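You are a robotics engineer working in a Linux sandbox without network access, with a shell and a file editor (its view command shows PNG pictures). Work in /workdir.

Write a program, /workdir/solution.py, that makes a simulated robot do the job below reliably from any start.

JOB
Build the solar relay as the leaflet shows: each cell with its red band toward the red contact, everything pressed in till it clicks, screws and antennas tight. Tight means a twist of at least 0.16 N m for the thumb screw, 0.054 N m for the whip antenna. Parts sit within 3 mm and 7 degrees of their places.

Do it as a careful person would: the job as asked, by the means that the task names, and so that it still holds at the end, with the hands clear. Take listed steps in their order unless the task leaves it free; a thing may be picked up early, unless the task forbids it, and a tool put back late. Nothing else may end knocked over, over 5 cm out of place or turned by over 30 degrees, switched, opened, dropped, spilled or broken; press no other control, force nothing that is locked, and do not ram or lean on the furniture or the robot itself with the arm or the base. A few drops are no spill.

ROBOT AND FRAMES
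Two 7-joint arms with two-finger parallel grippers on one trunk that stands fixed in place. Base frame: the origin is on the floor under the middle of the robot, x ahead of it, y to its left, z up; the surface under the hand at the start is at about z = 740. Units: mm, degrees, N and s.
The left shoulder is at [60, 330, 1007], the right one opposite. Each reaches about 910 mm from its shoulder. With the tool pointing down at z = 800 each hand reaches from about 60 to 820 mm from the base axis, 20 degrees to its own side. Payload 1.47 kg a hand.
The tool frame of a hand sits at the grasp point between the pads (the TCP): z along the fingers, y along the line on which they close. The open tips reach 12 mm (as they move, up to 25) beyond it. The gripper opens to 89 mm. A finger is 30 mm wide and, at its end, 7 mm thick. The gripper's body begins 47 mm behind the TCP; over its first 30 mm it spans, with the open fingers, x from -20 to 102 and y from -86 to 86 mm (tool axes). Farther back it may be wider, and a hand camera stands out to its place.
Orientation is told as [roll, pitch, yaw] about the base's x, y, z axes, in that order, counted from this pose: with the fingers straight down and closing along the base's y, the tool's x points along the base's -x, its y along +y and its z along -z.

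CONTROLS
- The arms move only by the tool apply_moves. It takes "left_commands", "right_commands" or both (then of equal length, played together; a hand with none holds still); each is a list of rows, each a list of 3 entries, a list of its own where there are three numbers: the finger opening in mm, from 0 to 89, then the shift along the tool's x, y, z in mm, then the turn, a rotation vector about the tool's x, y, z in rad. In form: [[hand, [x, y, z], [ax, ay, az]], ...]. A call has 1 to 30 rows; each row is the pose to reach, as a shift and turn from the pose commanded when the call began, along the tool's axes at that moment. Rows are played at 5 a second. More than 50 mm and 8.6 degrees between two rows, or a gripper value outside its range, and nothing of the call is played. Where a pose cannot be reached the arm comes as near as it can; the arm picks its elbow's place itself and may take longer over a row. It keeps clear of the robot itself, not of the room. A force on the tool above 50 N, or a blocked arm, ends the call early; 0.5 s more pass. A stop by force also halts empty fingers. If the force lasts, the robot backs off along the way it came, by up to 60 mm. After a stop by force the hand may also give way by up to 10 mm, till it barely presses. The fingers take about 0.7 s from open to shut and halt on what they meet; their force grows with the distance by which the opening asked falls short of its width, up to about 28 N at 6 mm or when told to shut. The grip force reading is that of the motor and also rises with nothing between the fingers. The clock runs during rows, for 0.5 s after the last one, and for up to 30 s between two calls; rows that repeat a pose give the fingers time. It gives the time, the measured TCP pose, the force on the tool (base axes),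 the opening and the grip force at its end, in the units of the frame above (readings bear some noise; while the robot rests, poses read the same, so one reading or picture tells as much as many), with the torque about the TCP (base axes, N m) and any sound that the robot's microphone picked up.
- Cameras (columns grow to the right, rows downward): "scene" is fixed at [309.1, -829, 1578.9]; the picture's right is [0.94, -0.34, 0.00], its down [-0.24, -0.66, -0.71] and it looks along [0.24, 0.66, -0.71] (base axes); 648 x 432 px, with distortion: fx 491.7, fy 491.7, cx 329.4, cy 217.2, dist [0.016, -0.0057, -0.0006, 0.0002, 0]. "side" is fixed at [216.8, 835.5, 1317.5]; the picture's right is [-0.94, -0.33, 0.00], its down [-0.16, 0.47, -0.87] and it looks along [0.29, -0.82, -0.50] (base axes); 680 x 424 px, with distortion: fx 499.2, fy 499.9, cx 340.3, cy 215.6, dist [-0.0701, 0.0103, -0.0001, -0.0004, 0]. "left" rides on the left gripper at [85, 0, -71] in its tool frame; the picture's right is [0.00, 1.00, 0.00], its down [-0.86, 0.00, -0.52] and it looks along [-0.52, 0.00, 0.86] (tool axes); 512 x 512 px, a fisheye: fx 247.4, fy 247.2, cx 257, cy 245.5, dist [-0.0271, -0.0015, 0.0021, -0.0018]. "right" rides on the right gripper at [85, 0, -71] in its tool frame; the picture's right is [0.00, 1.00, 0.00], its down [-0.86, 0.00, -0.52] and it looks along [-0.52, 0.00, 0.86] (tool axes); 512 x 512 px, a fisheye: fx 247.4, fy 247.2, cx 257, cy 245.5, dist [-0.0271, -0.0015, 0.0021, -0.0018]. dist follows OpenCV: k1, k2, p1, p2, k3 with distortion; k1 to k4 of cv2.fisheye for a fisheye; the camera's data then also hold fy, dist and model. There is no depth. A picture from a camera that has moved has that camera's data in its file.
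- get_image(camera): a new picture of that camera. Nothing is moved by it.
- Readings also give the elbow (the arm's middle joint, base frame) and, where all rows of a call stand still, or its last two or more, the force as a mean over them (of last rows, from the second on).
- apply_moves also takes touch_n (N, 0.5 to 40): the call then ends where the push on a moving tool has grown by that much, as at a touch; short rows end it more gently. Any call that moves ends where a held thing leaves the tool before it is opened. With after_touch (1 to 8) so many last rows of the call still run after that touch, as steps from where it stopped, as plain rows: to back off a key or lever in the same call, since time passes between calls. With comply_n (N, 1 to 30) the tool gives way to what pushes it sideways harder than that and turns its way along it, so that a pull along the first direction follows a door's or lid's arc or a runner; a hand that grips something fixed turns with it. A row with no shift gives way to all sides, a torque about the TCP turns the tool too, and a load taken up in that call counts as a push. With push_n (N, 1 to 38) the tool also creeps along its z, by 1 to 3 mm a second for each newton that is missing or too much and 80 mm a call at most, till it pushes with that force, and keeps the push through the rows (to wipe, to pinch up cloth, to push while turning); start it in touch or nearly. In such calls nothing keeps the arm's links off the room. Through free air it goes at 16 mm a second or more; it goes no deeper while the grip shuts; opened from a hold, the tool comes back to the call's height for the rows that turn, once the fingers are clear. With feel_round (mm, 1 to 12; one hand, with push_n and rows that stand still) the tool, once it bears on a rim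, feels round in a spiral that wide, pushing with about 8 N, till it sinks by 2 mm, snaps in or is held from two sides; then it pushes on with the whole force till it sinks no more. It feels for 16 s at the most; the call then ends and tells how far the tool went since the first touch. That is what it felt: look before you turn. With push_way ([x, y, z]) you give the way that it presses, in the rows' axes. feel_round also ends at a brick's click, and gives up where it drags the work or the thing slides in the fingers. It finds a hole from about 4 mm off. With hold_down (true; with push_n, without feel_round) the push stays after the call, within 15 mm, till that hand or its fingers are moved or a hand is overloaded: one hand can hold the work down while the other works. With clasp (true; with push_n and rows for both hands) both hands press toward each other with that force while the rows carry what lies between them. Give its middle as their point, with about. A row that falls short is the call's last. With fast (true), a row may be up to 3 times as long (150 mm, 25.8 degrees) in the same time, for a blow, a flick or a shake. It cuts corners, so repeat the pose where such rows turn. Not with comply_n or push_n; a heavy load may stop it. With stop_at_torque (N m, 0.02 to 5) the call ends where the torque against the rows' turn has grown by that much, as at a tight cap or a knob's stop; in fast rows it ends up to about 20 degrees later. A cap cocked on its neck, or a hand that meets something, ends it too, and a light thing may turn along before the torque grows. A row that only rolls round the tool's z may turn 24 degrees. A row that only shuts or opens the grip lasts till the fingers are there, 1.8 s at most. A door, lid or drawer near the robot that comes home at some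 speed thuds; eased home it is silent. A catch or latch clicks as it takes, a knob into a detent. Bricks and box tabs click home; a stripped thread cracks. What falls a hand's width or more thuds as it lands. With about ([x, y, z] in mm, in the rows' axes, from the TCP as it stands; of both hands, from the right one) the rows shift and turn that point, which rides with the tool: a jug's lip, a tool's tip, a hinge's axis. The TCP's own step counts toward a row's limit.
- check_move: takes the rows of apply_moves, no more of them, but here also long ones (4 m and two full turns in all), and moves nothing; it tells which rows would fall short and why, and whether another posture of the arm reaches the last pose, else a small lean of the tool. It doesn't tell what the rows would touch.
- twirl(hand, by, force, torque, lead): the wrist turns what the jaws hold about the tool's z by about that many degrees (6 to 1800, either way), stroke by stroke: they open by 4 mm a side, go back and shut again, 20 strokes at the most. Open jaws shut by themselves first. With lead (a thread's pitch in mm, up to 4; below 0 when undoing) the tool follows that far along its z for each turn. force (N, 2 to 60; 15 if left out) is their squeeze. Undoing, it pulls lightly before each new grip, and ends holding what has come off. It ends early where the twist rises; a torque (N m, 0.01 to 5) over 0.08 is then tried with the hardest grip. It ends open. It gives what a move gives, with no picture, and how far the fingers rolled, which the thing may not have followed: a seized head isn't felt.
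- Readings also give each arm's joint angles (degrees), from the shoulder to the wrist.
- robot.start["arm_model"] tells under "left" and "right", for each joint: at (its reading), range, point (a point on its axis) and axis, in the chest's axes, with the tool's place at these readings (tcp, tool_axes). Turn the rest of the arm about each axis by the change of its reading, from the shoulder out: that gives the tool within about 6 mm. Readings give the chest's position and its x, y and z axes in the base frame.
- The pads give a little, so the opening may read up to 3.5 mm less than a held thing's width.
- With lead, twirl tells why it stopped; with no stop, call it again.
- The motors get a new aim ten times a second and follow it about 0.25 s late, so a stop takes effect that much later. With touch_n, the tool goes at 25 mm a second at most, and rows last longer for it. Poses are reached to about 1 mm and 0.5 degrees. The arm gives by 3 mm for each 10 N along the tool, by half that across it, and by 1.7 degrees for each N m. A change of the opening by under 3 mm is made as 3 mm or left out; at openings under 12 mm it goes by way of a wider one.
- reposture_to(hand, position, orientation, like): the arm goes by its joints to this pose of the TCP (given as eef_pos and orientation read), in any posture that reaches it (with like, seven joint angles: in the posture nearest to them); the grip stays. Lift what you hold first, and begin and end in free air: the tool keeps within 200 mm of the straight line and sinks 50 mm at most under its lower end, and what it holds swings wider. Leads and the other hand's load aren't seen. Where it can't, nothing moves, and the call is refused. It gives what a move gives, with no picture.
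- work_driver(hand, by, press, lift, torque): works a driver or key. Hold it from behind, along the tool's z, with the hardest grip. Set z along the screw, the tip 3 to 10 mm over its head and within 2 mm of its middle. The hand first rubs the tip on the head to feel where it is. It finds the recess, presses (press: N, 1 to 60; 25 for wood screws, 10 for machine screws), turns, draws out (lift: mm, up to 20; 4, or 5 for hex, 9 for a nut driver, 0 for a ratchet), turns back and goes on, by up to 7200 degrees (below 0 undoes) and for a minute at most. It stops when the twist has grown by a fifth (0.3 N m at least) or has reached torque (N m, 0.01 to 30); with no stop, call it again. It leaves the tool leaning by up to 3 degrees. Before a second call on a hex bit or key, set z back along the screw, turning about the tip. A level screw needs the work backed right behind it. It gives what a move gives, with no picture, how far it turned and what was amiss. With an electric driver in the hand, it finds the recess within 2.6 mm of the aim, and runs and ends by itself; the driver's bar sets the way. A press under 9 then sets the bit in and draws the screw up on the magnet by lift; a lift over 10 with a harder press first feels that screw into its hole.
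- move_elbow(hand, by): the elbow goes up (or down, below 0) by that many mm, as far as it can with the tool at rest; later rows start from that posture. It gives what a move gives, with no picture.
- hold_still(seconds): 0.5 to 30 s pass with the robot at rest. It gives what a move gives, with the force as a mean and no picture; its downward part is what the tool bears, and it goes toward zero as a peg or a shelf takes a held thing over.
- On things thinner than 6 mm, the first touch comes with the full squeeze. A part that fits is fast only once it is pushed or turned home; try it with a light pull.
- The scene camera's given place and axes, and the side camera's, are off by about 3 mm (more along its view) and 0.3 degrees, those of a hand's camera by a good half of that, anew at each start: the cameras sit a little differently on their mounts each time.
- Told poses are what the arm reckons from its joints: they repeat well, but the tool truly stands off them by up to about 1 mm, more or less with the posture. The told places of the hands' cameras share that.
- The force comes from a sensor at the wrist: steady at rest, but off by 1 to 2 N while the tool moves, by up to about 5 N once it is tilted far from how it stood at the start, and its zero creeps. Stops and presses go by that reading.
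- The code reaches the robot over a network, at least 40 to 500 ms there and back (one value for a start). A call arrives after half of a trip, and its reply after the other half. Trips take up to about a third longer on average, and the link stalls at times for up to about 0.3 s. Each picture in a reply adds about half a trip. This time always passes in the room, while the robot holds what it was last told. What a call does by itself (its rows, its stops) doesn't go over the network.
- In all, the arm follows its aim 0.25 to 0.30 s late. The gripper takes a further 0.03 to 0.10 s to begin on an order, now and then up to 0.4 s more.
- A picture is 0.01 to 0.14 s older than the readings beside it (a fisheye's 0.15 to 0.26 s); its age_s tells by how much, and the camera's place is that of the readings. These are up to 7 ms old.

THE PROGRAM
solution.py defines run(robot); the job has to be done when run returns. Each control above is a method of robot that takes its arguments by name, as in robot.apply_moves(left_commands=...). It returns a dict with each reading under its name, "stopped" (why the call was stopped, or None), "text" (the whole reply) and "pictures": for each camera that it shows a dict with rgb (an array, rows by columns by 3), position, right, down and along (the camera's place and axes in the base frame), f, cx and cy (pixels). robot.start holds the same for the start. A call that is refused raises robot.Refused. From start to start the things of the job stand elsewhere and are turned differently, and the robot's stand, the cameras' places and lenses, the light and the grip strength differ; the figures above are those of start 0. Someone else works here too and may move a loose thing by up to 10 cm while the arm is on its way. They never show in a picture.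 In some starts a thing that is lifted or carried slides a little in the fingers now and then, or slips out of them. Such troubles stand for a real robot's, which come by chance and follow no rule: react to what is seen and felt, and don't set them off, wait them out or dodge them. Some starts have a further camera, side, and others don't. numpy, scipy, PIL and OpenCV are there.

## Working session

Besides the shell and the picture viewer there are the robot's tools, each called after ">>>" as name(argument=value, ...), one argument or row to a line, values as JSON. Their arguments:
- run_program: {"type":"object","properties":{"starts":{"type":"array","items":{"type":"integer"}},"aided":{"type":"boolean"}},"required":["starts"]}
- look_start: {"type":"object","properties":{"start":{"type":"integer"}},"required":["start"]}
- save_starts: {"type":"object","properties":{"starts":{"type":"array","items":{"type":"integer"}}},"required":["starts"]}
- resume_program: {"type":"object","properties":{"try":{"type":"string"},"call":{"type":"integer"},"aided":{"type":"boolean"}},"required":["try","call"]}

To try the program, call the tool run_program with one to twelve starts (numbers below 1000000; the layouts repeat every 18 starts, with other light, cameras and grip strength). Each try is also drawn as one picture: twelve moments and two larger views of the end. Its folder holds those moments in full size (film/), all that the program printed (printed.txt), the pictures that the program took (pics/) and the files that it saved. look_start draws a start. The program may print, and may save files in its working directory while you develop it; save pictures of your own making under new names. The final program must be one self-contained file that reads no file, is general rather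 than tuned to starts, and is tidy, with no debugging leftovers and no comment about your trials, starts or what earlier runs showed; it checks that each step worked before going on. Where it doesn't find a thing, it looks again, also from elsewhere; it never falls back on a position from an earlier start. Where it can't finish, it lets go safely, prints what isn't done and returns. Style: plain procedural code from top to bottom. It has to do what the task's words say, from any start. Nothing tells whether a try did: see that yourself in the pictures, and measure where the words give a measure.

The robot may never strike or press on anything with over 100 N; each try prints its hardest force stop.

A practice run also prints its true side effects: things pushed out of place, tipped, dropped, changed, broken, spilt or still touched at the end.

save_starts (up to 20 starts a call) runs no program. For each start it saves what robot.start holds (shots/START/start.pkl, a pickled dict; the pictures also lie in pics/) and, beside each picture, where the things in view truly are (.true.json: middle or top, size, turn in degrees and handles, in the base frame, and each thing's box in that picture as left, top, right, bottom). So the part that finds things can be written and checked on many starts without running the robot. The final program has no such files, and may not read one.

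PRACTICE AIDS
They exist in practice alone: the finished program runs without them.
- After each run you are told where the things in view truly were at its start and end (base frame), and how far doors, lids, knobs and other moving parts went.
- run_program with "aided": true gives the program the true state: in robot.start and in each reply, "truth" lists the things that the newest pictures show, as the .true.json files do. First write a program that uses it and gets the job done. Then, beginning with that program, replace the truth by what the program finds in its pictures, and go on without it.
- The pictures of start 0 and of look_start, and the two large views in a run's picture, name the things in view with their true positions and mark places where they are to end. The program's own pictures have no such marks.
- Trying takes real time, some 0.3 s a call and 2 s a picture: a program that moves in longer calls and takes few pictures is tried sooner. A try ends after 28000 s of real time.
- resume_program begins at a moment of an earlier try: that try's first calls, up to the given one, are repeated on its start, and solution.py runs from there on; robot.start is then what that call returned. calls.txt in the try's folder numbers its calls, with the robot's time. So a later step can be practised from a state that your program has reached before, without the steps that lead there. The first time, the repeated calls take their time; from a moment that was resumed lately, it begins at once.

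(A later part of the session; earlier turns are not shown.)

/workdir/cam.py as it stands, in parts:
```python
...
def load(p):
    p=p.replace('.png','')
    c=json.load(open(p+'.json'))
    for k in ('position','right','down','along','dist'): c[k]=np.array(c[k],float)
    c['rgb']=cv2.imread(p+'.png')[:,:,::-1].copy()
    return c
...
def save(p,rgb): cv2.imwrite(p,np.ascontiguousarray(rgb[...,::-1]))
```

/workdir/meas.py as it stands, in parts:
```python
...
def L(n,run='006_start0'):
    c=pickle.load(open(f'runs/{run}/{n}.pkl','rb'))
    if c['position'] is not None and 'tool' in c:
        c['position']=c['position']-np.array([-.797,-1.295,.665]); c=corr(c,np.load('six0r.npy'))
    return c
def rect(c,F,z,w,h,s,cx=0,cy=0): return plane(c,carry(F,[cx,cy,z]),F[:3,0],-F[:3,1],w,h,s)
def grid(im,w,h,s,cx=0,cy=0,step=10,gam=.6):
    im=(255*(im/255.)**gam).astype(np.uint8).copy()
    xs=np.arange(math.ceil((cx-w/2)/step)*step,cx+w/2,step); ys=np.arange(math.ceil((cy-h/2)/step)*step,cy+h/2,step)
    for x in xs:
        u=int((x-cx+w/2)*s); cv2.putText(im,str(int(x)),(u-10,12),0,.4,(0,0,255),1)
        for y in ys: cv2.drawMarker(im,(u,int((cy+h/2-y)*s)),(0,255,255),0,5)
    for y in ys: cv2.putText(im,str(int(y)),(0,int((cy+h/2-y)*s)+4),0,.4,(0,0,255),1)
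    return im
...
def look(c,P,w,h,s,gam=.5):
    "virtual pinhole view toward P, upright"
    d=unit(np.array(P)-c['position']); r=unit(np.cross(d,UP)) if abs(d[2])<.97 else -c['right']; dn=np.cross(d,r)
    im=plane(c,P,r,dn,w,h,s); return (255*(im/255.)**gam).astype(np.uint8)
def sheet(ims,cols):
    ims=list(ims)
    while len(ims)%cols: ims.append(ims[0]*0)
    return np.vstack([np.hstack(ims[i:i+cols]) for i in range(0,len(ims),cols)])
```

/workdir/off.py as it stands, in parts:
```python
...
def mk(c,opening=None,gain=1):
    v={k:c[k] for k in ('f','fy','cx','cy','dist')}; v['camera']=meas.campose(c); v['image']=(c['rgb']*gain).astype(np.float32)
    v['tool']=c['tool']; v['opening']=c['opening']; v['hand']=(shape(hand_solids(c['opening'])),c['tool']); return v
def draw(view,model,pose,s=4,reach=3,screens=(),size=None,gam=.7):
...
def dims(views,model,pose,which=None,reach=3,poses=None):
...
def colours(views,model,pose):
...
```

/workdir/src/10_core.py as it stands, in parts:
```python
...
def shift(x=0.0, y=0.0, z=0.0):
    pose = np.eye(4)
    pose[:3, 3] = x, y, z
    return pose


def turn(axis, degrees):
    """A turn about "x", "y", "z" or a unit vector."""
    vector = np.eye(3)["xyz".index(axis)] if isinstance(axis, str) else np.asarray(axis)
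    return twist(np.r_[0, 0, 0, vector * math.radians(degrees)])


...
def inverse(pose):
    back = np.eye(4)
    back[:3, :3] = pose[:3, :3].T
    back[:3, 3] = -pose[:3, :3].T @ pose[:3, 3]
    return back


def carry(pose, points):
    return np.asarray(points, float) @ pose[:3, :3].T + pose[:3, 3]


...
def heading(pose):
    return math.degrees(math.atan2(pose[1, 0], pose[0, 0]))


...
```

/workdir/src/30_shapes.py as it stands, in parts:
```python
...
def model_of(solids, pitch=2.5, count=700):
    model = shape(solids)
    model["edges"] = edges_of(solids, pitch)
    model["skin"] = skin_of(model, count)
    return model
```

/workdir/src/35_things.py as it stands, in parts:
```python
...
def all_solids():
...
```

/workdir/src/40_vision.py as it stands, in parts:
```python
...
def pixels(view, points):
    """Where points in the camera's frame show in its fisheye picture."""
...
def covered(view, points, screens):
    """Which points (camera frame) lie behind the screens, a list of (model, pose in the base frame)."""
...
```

View /workdir/v/a.png

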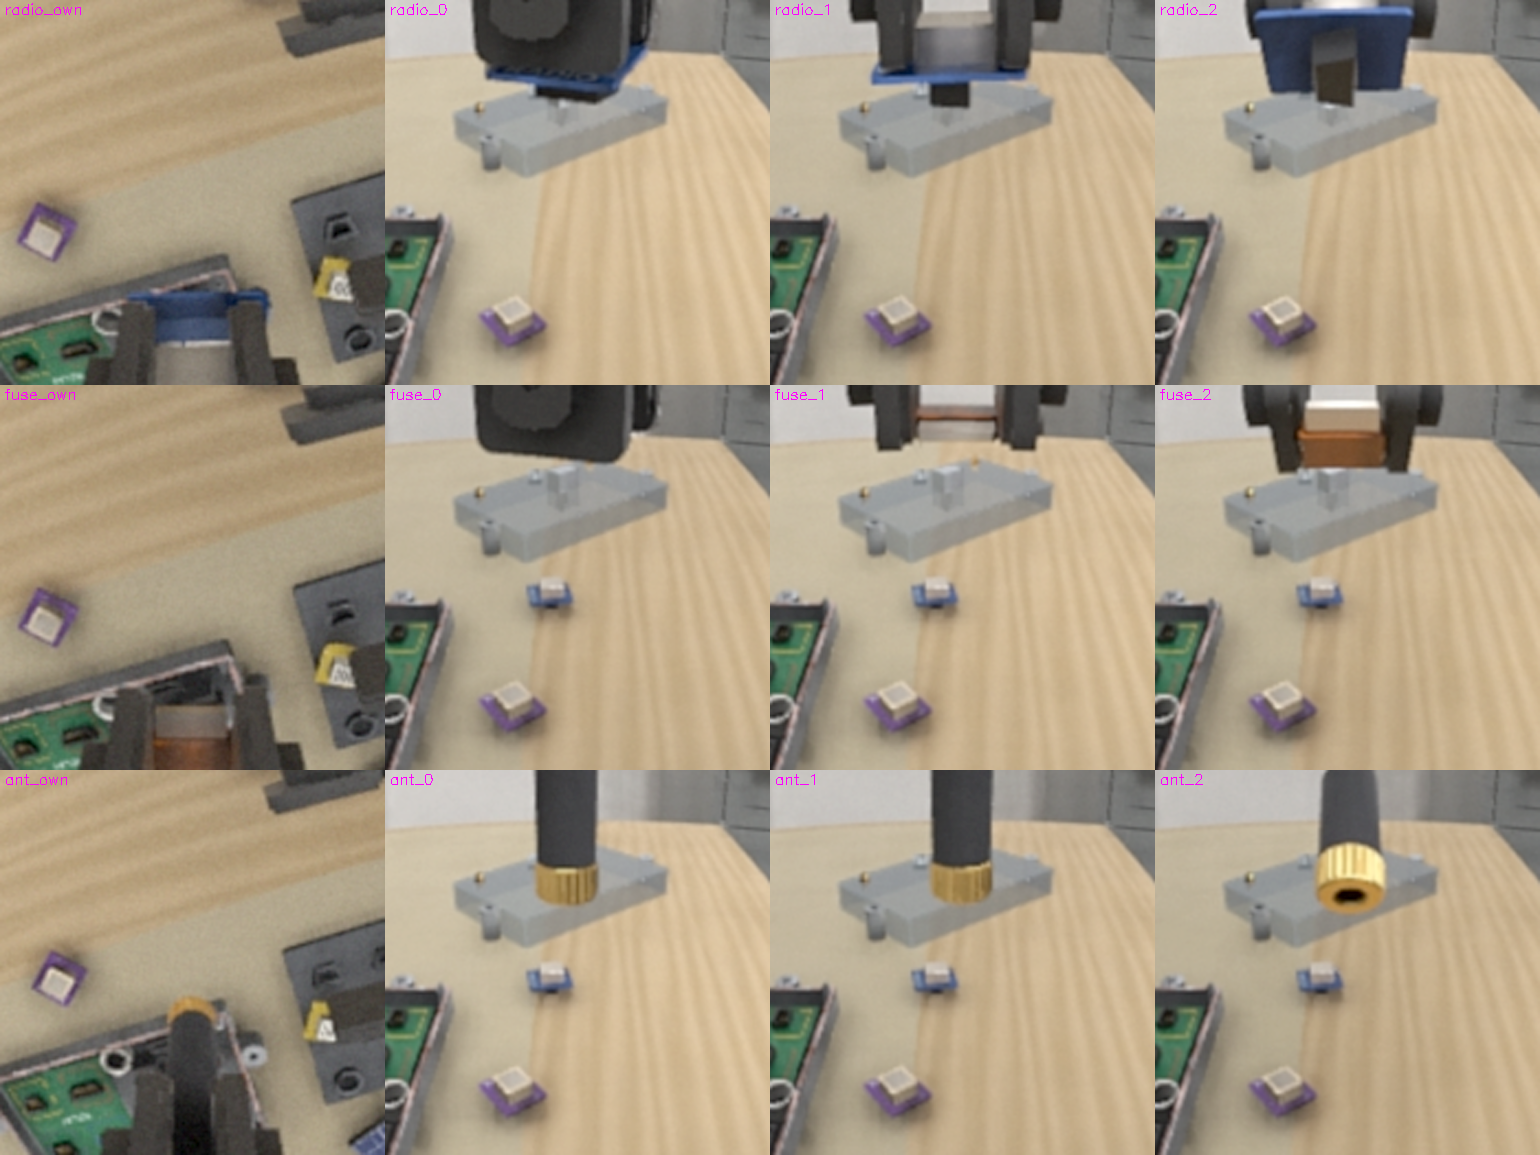

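View /workdir/v/b.png

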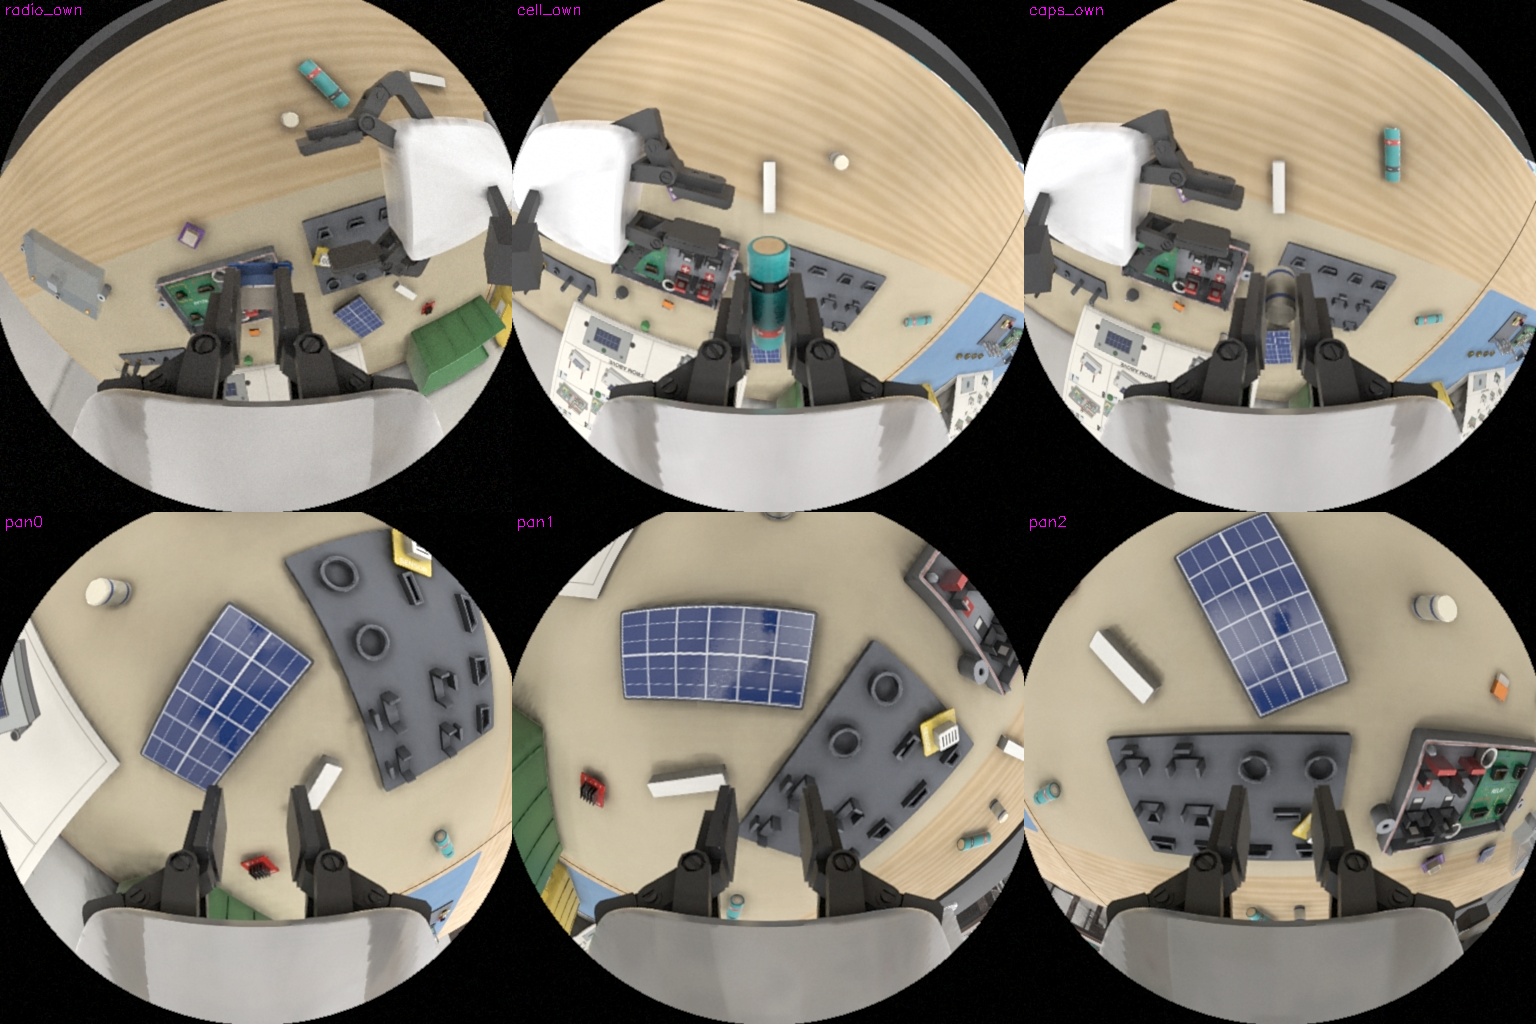

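```bash
cd /workdir && cat >> off.py <<'E'
def allviews(run='006_start0',pat='*'):
    return {f.split('/')[-1][:-4]:mk(meas.L(f.split('/')[-1][:-4],run)) for f in sorted(glob.glob(f'runs/{run}/{pat}.pkl')) if 'fing' not in f}
def seeing(V,P,far=230,n=8):
    out=[]
    for k,v in V.items():
        p=carry(inverse(v['camera']),[P]); u=pixels(v,p)[0]
        if np.linalg.norm(p)<far and np.hypot(*(u-255))<215 and not covered(v,p,[v['hand']])[0]: out.append((np.linalg.norm(p),k))
    return [V[k] for d,k in sorted(out)[:n]]
def study(V,solids,P,lee=[3,3,.01,.01,.01,8],n=6,far=230,size=250):
    m=model_of(solids,1.5); vs=seeing(V,P[:3,3],far,n+4)
    P,s=fit(vs,m,P,lee); print('pose',P[:3,3].round(2),round(heading(P),1),P[:3,2].round(3),'support',round(s,2),len(vs))
    dims(vs,m,P); colours(vs,m,P)
    ims=[draw(v,m,P,size=size) for v in vs[:n]]
    return ims+[ims[0]*0]*(n-len(ims))
E
cat > t.py <<'E'
from off import *
V=allviews(); S=all_solids(); ims=[]
ims+=study(V,S['radio'],shift(448,-226,740)@turn('z',101))
ims+=study(V,S['position'],shift(466,-105,740)@turn('z',38))
ims+=study(V,S['sensor'],shift(556,55,746)@turn('z',149))
ims+=study(V,S['capsule'],shift(726,-4,740))
save('v/a.png',sheet(ims,6))
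E
python t.py
```

```text
pose [ 447.42 -225.98  740.  ] 101.3 [-0. -0.  1.] support 0.33 7
 0 black  mid    0.1    0.3 size  15.2   8.3 z  -0.1   7.0 | d [ 0.   0.2 -0.1  0.2  0.5  0. ] w 6
 1 blue   mid    0.3   -0.1 size  27.9  32.1 z   9.1   9.4 | d [ 0.3 -0.2  2.1  0.3 -0.1  0.8] w 198
 2 steel  mid    0.2    1.2 size  15.6  17.1 z   9.5  18.4 | d [ 0.9  1.2  0.9 -0.5  1.2 -0.6] w 75
    blue 627 [[39, 47, 67], [64, 76, 106], [105, 115, 136]] fit 0.38
    steel 562 [[67, 73, 95], [154, 144, 131], [204, 194, 180]] fit 0.42
    black 6 [[15, 10, 7], [22, 17, 8], [34, 27, 18]] fit 0.75
pose [ 465.21 -104.72  740.  ] 37.2 [-0.  0.  1.] support 0.26 10
 1 purple mid    0.3   -0.2 size  28.1  32.3 z   9.2   9.3 | d [ 0.2 -0.4  2.2  0.3 -0.1  0.7] w 234
 2 steel  mid    0.2    1.1 size  16.9  16.9 z   9.4  18.7 | d [ 0.3  1.2  0.8  0.2  1.1 -0.3] w 50
    purple 906 [[59, 44, 64], [91, 73, 97], [131, 115, 137]] fit 0.27
    steel 785 [[59, 48, 45], [145, 130, 111], [207, 193, 173]] fit 0.24
    black 8 [[41, 30, 43], [49, 35, 53], [67, 48, 75]] fit 0.33
pose [555.93  55.11 746.  ] 148.8 [0. 0. 1.] support 0.37 10
 0 black  mid   -0.0    0.0 size  15.0   7.9 z   0.0   7.0 | d [-0.   0.1  0.  -0.  -0.1  0. ] w 2
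 1 yellow mid    0.2    0.0 size  28.8  32.8 z   8.9   9.1 | d [-0.2 -0.4  1.9  0.5  0.4  0.5] w 385
 2 steel  mid    0.3    1.1 size  13.9  17.9 z   9.7  19.7 | d [-0.2  1.1  1.1  0.7  1.  -0.3] w 152
    yellow 1084 [[91, 77, 33], [160, 138, 64], [200, 178, 104]] fit 0.38
    steel 920 [[93, 84, 60], [138, 131, 115], [201, 197, 188]] fit 0.5
    black 13 [[24, 22, 16], [31, 30, 24], [140, 119, 48]] fit 0.44
pose [726.02  -3.61 740.  ] -4.0 [0. 0. 1.] support 0.24 4
 0 cream  mid   -0.1   -0.3 size  15.3  15.1 z   0.4   4.0 | d [ 0.3  0.2  0.4 -0.5 -0.8 -0. ] w 17
 1 blue   mid   -0.2   -0.3 size  15.9  15.9 z   4.2   6.6 | d [-0.  -0.2  0.2 -0.3 -0.4  0.1] w 14
 2 cream  mid    0.0   -0.1 size  15.5  16.0 z   6.4  22.9 | d [ 0.4 -0.  -0.1 -0.3 -0.2  0.9] w 25
 3 blue   mid    0.1   -0.2 size  15.5  15.1 z  22.8  25.4 | d [ 0.4  0.3  0.8 -0.2 -0.7  0.9] w 22
 4 cream  mid   -0.4   -0.2 size  15.7  14.9 z  25.7  30.1 | d [-0.2  0.4  1.2 -0.6 -0.8  0.1] w 68
    cream 534 [[71, 66, 58], [125, 116, 97], [210, 200, 173]] fit 0.36
    blue 78 [[38, 38, 40], [66, 66, 69], [114, 108, 100]] fit 0.0
```

View /workdir/v/a.png

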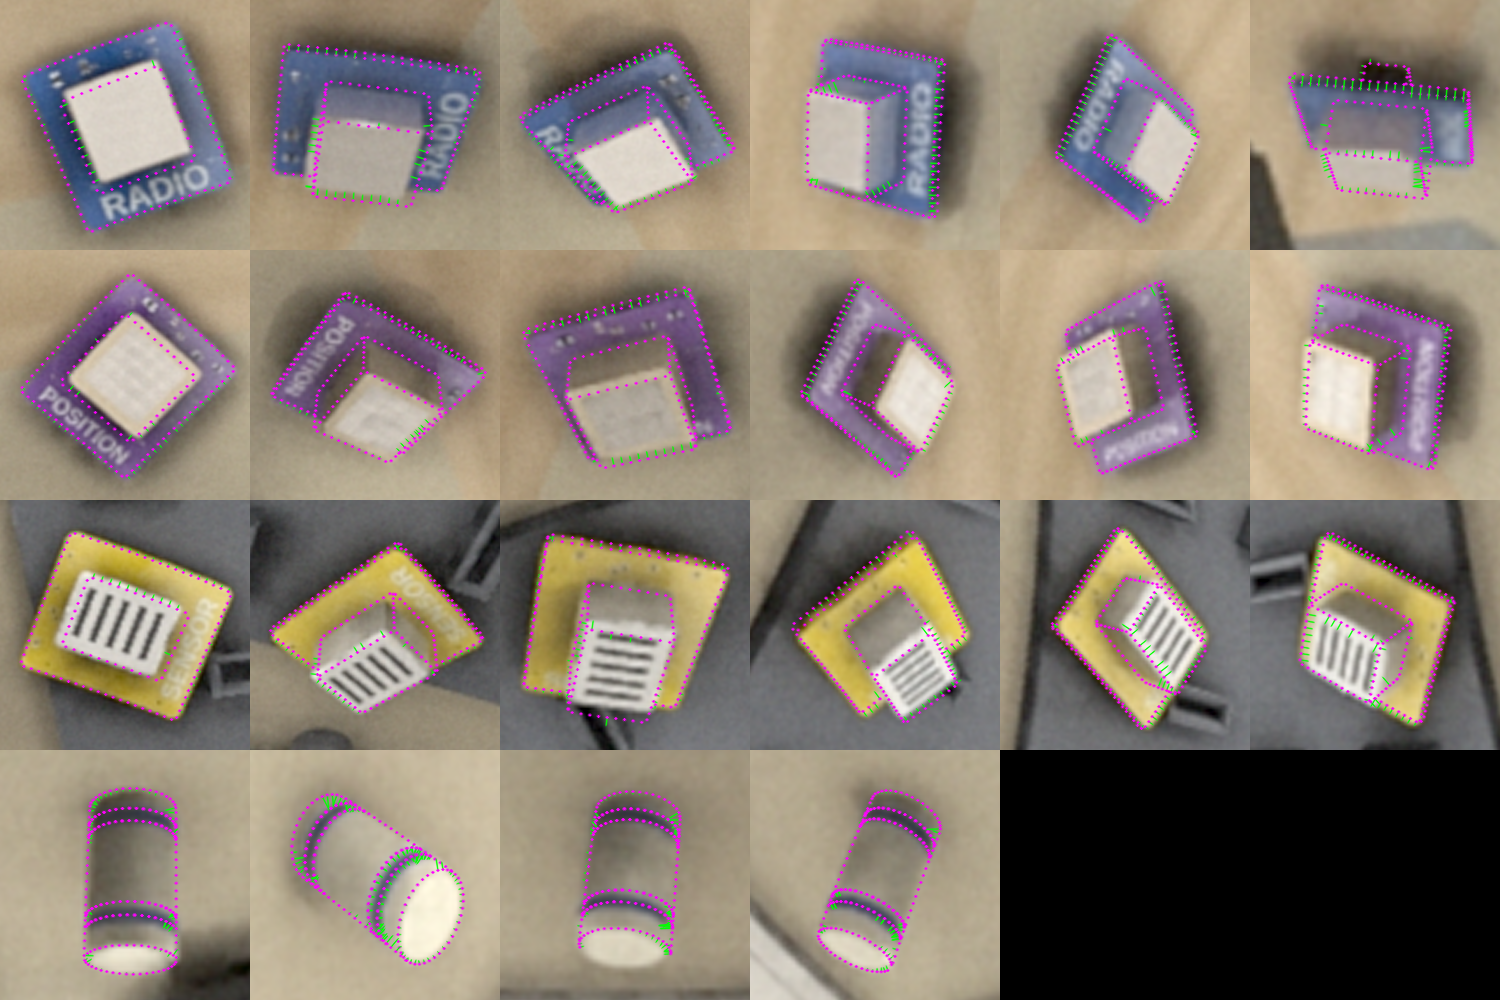

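```bash
cd /workdir && cat > t.py <<'E'
from cam import *
ims=[]
for s in range(18):
    c=load(f'shots/{s}/pics/000_right.png'); ims.append(cv2.resize(c['rgb'][:400],None,fx=.55,fy=.55,interpolation=cv2.INTER_AREA))
save('v/a.png',np.vstack([np.hstack(ims[i:i+6]) for i in range(0,18,6)]))
ims=[]
for s in range(18):
    c=load(f'shots/{s}/pics/000_scene.png'); ims.append(cv2.resize(c['rgb'],(400,267),interpolation=cv2.INTER_AREA))
ims+=ims[:2]
save('v/b.png',np.vstack([np.hstack(ims[i:i+4]) for i in range(0,20,4)]))
E
python t.py
```

```text
(no output)
```

View /workdir/v/a.png

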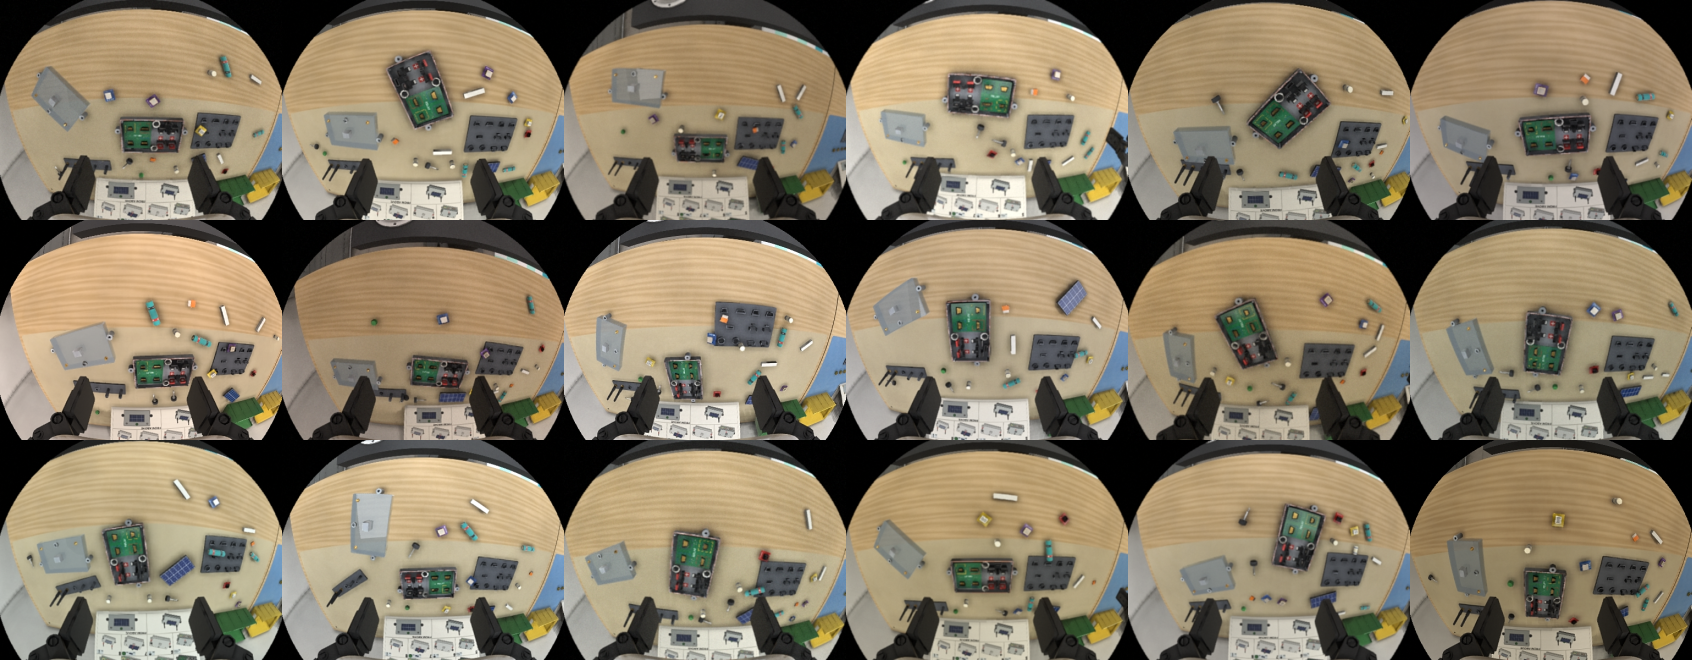

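View /workdir/v/b.png

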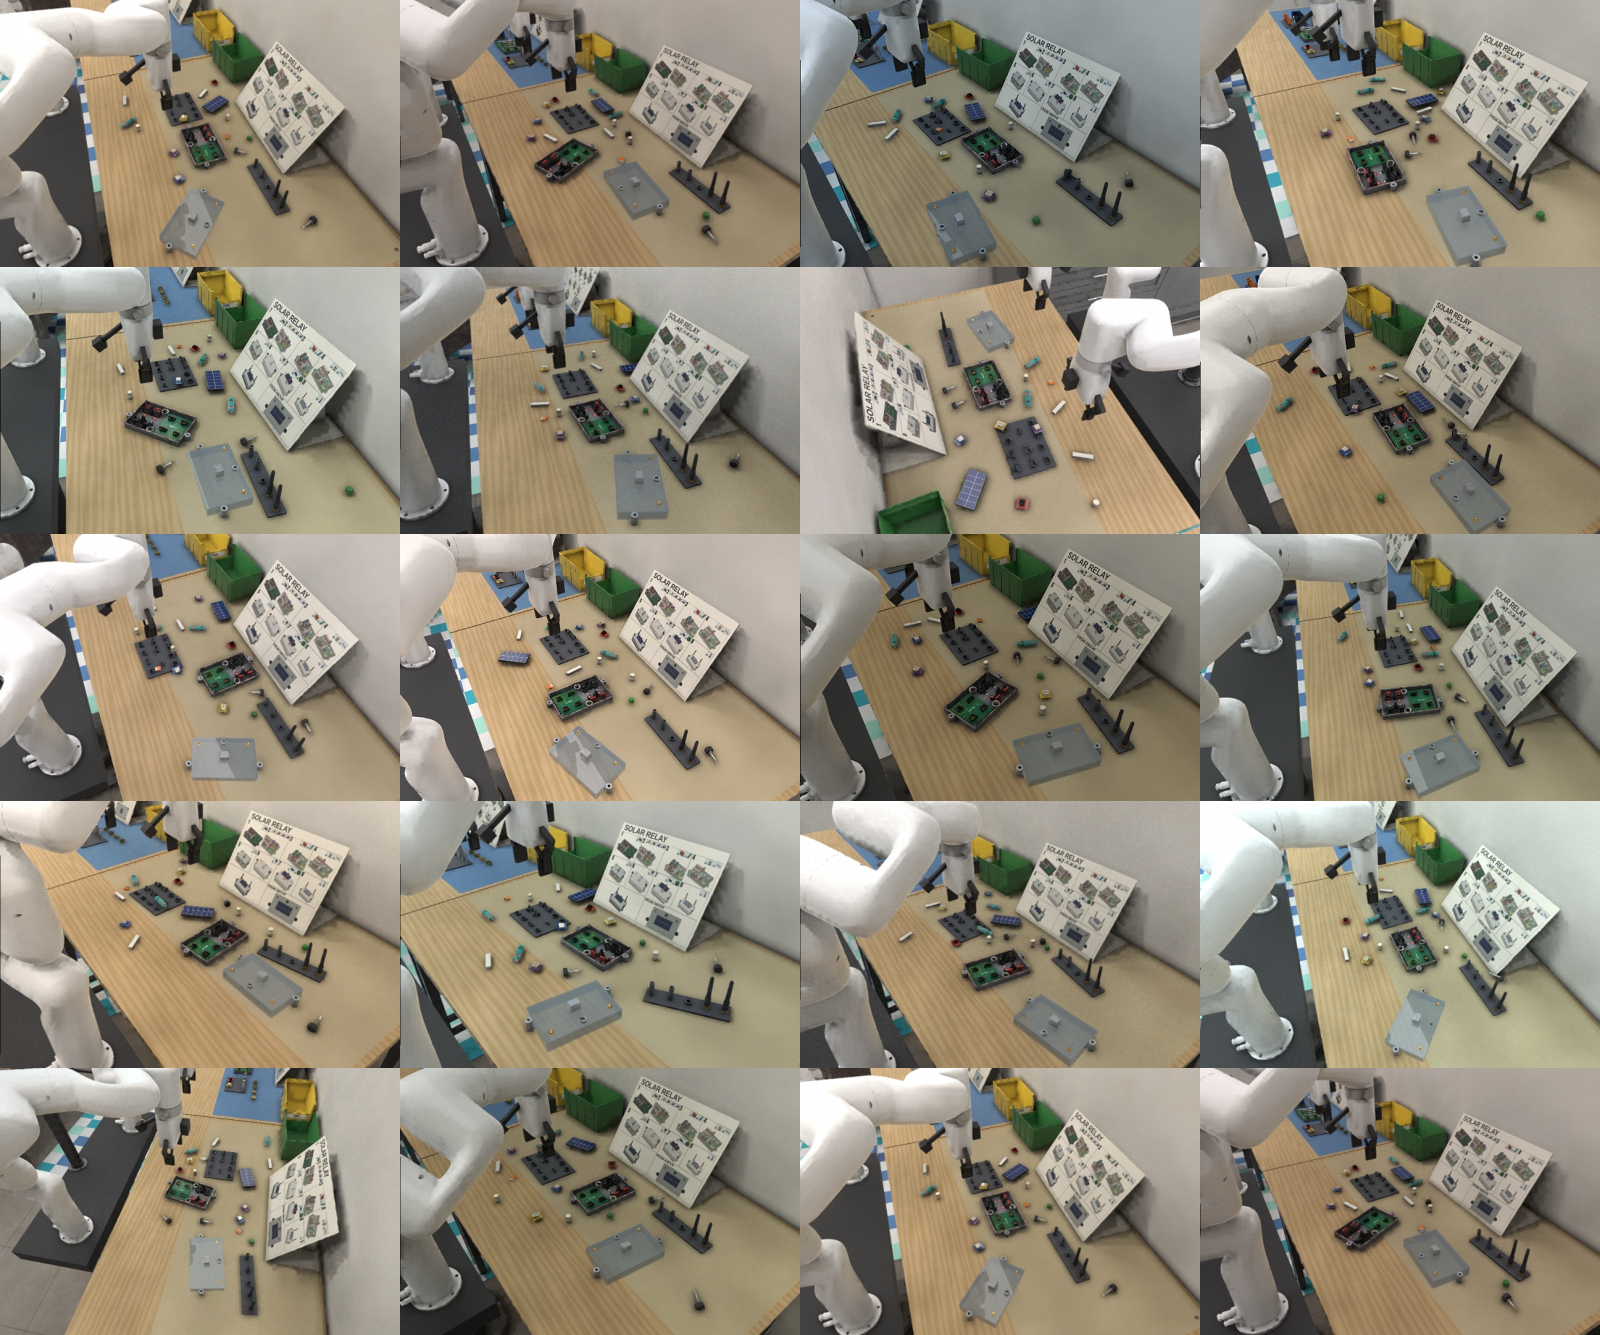

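```bash
cd /workdir && cat > t.py <<'E'
from off import *
V=allviews(); S=all_solids(); ims=[]
def lie(x,y,z,head,mid): return shift(x,y,z)@turn('z',head)@turn('y',90)@shift(z=-mid)
ims+=study(V,S['cell'],lie(341,111,749,117+90,0),[3,3,.5,1,1,8],far=300)
ims+=study(V,S['fuse'],shift(686,-97,743)@turn('z',-105)@turn('x',90)@shift(z=-10),[3,3,.5,1,1,8])
ims+=study(V,S['screw'],lie(699,-191,751,143,26),[4,4,3,15,15,15])
ims+=study(V,S['vent'],shift(758,-137,740),far=300)
ims+=study(V,S['antenna'],shift(710,-397,746),[3,3,2,1,1,1],far=300)
save('v/a.png',sheet(ims,6))
E
python t.py
```

```text
pose [341.03 111.59 748.29] -150.0 [-0.887 -0.462  0.007] support 0.28 6
 0 teal   mid   -0.1   -0.3 size  17.9  17.3 z -32.0 -19.1 | d [-0.   0.2  0.5 -0.3 -0.7 -0.1] w 92
 1 black  mid   -0.2   -0.2 size  18.8  17.4 z -19.0 -12.6 | d [-0.6  0.2  0.   0.1 -0.5 -0.6] w 64
 2 teal   mid    0.1   -0.1 size  18.5  17.5 z -12.6  11.8 | d [-0.1  0.3 -0.6  0.3 -0.4 -0.2] w 77
 3 red    mid    0.2   -0.2 size  17.3  18.8 z  11.8  20.1 | d [ 0.6 -0.6 -0.2 -0.2  0.1  1.1] w 17
 4 teal   mid    0.3   -0.3 size  18.2  17.2 z  20.1  33.2 | d [ 0.2  0.2  1.1  0.3 -0.8  0.7] w 60
 5 steel  mid   -0.0   -0.0 size  13.3  13.2 z  32.4  33.1 | d [-0.1 -0.1  0.   0.1  0.1  0.5] w 7
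    teal 728 [[56, 75, 66], [67, 122, 116], [112, 137, 127]] fit 0.46
    black 95 [[43, 40, 34], [69, 67, 62], [128, 125, 111]] fit 0.34
    red 98 [[107, 53, 43], [120, 102, 95], [149, 133, 120]] fit 0.26
    steel 26 [[68, 92, 80], [112, 120, 104], [136, 134, 118]] fit 0.34
pose [694.91 -99.01 742.58] -105.8 [-0.962  0.272 -0.003] support 0.4 10
 0 steel  mid   -0.2    0.3 size  16.2   2.7 z   0.0   7.4 | d [ 0.3  0.4  0.  -0.6  0.1  0.4] w 50
 1 orange mid   -0.0    0.5 size  18.6   4.9 z   7.4  20.0 | d [ 0.2  1.   0.4 -0.2 -0.1 -0. ] w 155
    steel 662 [[128, 109, 85], [154, 137, 118], [176, 159, 139]] fit 0.27
    orange 2134 [[85, 57, 36], [179, 97, 43], [208, 118, 58]] fit 0.57
pose [ 719.73 -206.28  751.16] -122.3 [-0.797  0.604 -0.006] support 0.56 6
 0 steel  mid   -0.0    0.1 size   5.4   4.5 z   1.0  37.7 | d [-0.2  0.3  1.   0.2 -0.2 -0.3] w 95
 1 steel  mid   -0.1   -0.1 size  12.2  12.3 z  37.5  40.4 | d [-0.1 -0.2 -0.5 -0.1 -0.   0.4] w 2
 2 black  mid   -0.4   -0.0 size  22.8  23.2 z  40.7  51.4 | d [-0.2  0.   0.7 -0.6 -0.  -0.6] w 195
    steel 284 [[108, 102, 89], [126, 121, 109], [156, 152, 145]] fit 0.67
    black 1018 [[31, 30, 26], [43, 42, 40], [57, 55, 52]] fit 0.83
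pose [ 757.64 -137.18  740.  ] -2.1 [0. 0. 1.] support 0.41 10
 0 green  mid    0.3    0.0 size   9.0   8.5 z   1.1   6.0 | d [ 0.9  0.8  1.1 -0.2 -0.8  0. ] w 21
 1 green  mid    0.3   -0.0 size  17.7  17.7 z   6.4  17.2 | d [ 1.   0.7  0.4 -0.4 -0.8 -0.8] w 221
    green 2289 [[43, 63, 36], [59, 92, 54], [87, 118, 76]] fit 0.62
pose [ 710.2  -396.31  745.65] 0.1 [ 0.002 -0.016  1.   ] support 0.19 5
 0 brass  mid   -0.2    0.3 size  13.9  13.9 z   0.0   7.1 | d [-0.1  0.4  0.  -0.2  0.1  0.1] w 7
 1 black  mid    0.1    0.0 size  13.4  12.0 z   7.0  32.2 | d [-0.   0.6  0.   0.2 -0.5  0.2] w 32
 2 black  mid    0.3    0.2 size  11.1   8.8 z  32.0  97.0 | d [ 0.   1.1  0.   0.6 -0.7 -0. ] w 109
    brass 103 [[43, 44, 29], [58, 58, 57], [71, 70, 69]] fit 0.01
    black 990 [[24, 23, 22], [41, 39, 36], [128, 118, 100]] fit 0.59
```

View /workdir/v/a.png

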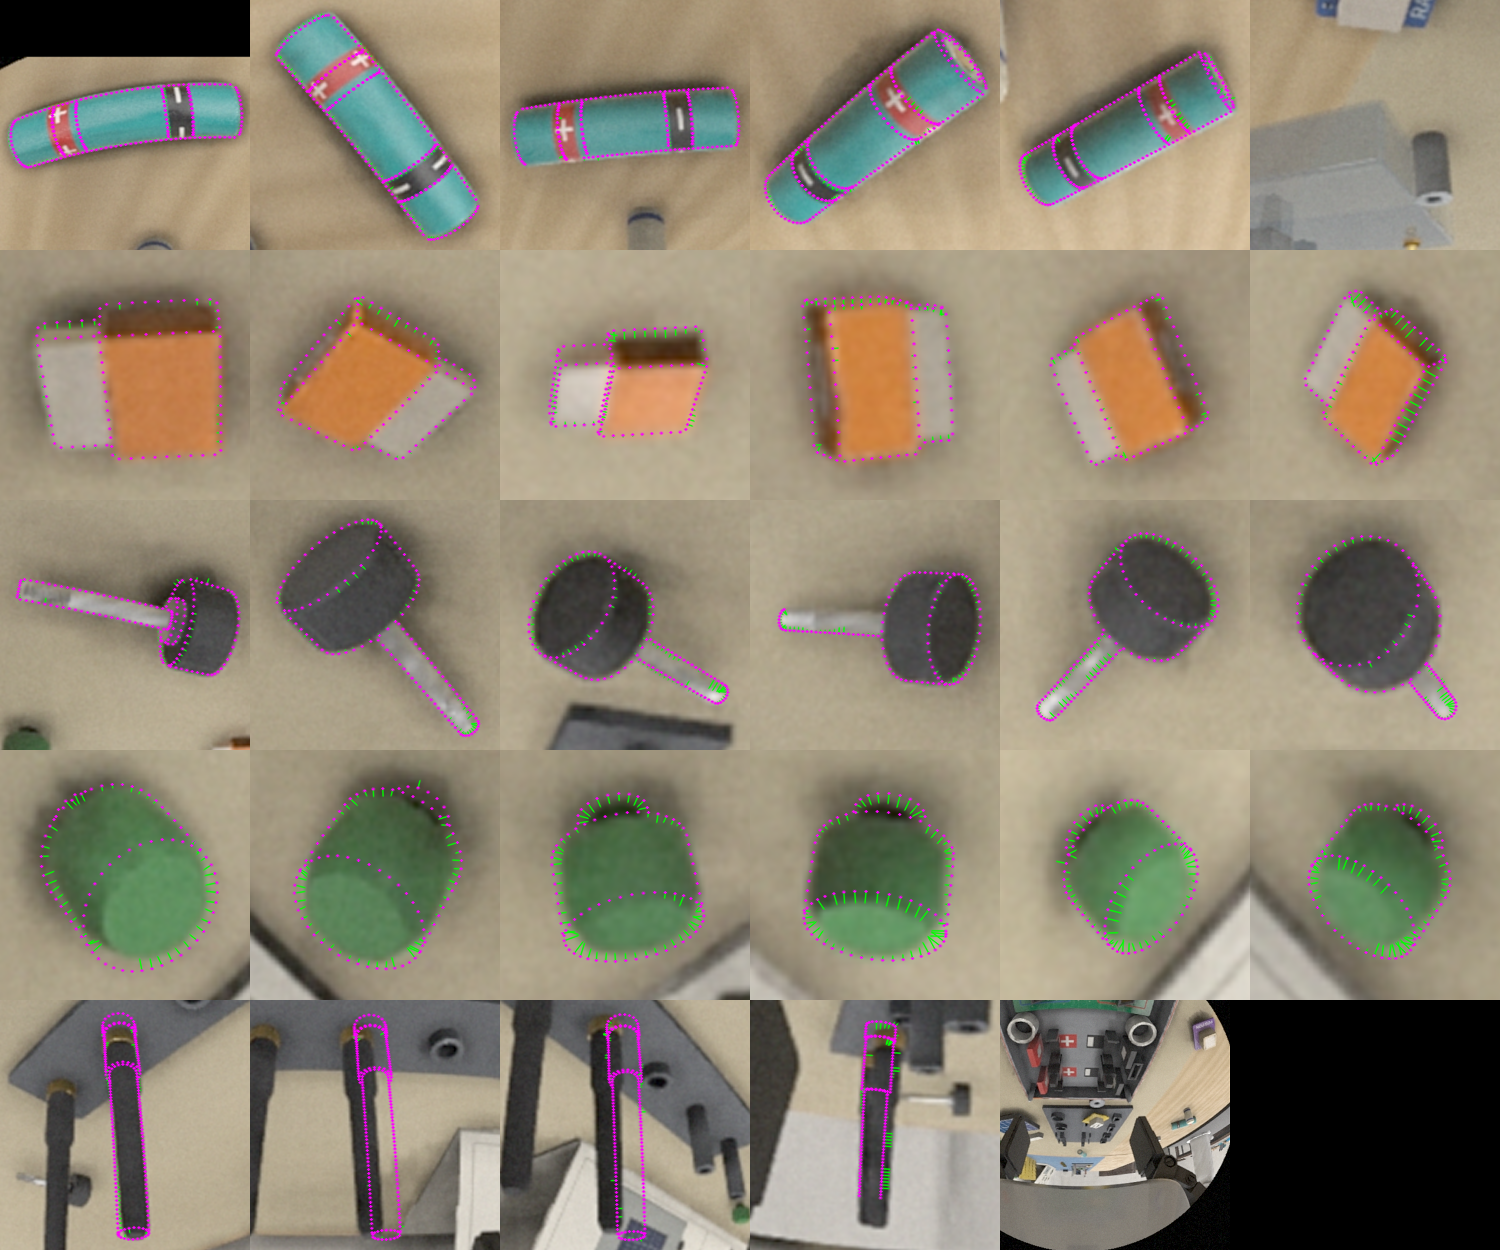

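```bash
cd /workdir && cat > t.py <<'E'
from off import *
ims=[]
R=shift(710,-354,740)
for k in range(3):
    c=meas.L(f'rack{k}'); ims.append(meas.grid(meas.rect(c,R,6,90,270,2.6),90,270,2.6,step=20))
T=shift(560,100,740)
for n in ('pan2','pan1'):
    c=pickle.load(open(f'runs/007_start0/{n}.pkl','rb')); print(c['position']); ims.append(meas.grid(meas.rect(c,T,6,170,270,2.6),170,270,2.6,step=20))
save('v/a.png',np.hstack(ims))
ims=[]
for k,P in ((1,[710,-390,790]),(0,[710,-400,770]),(2,[710,-300,770])):
    c=meas.L(f'rack{k}'); ims.append(meas.look(c,P,130,130,4))
save('v/b.png',np.hstack(ims))
E
python t.py
```

```text
[701.3  84.2 888.1]
[689.7  66.4 887.7]
```

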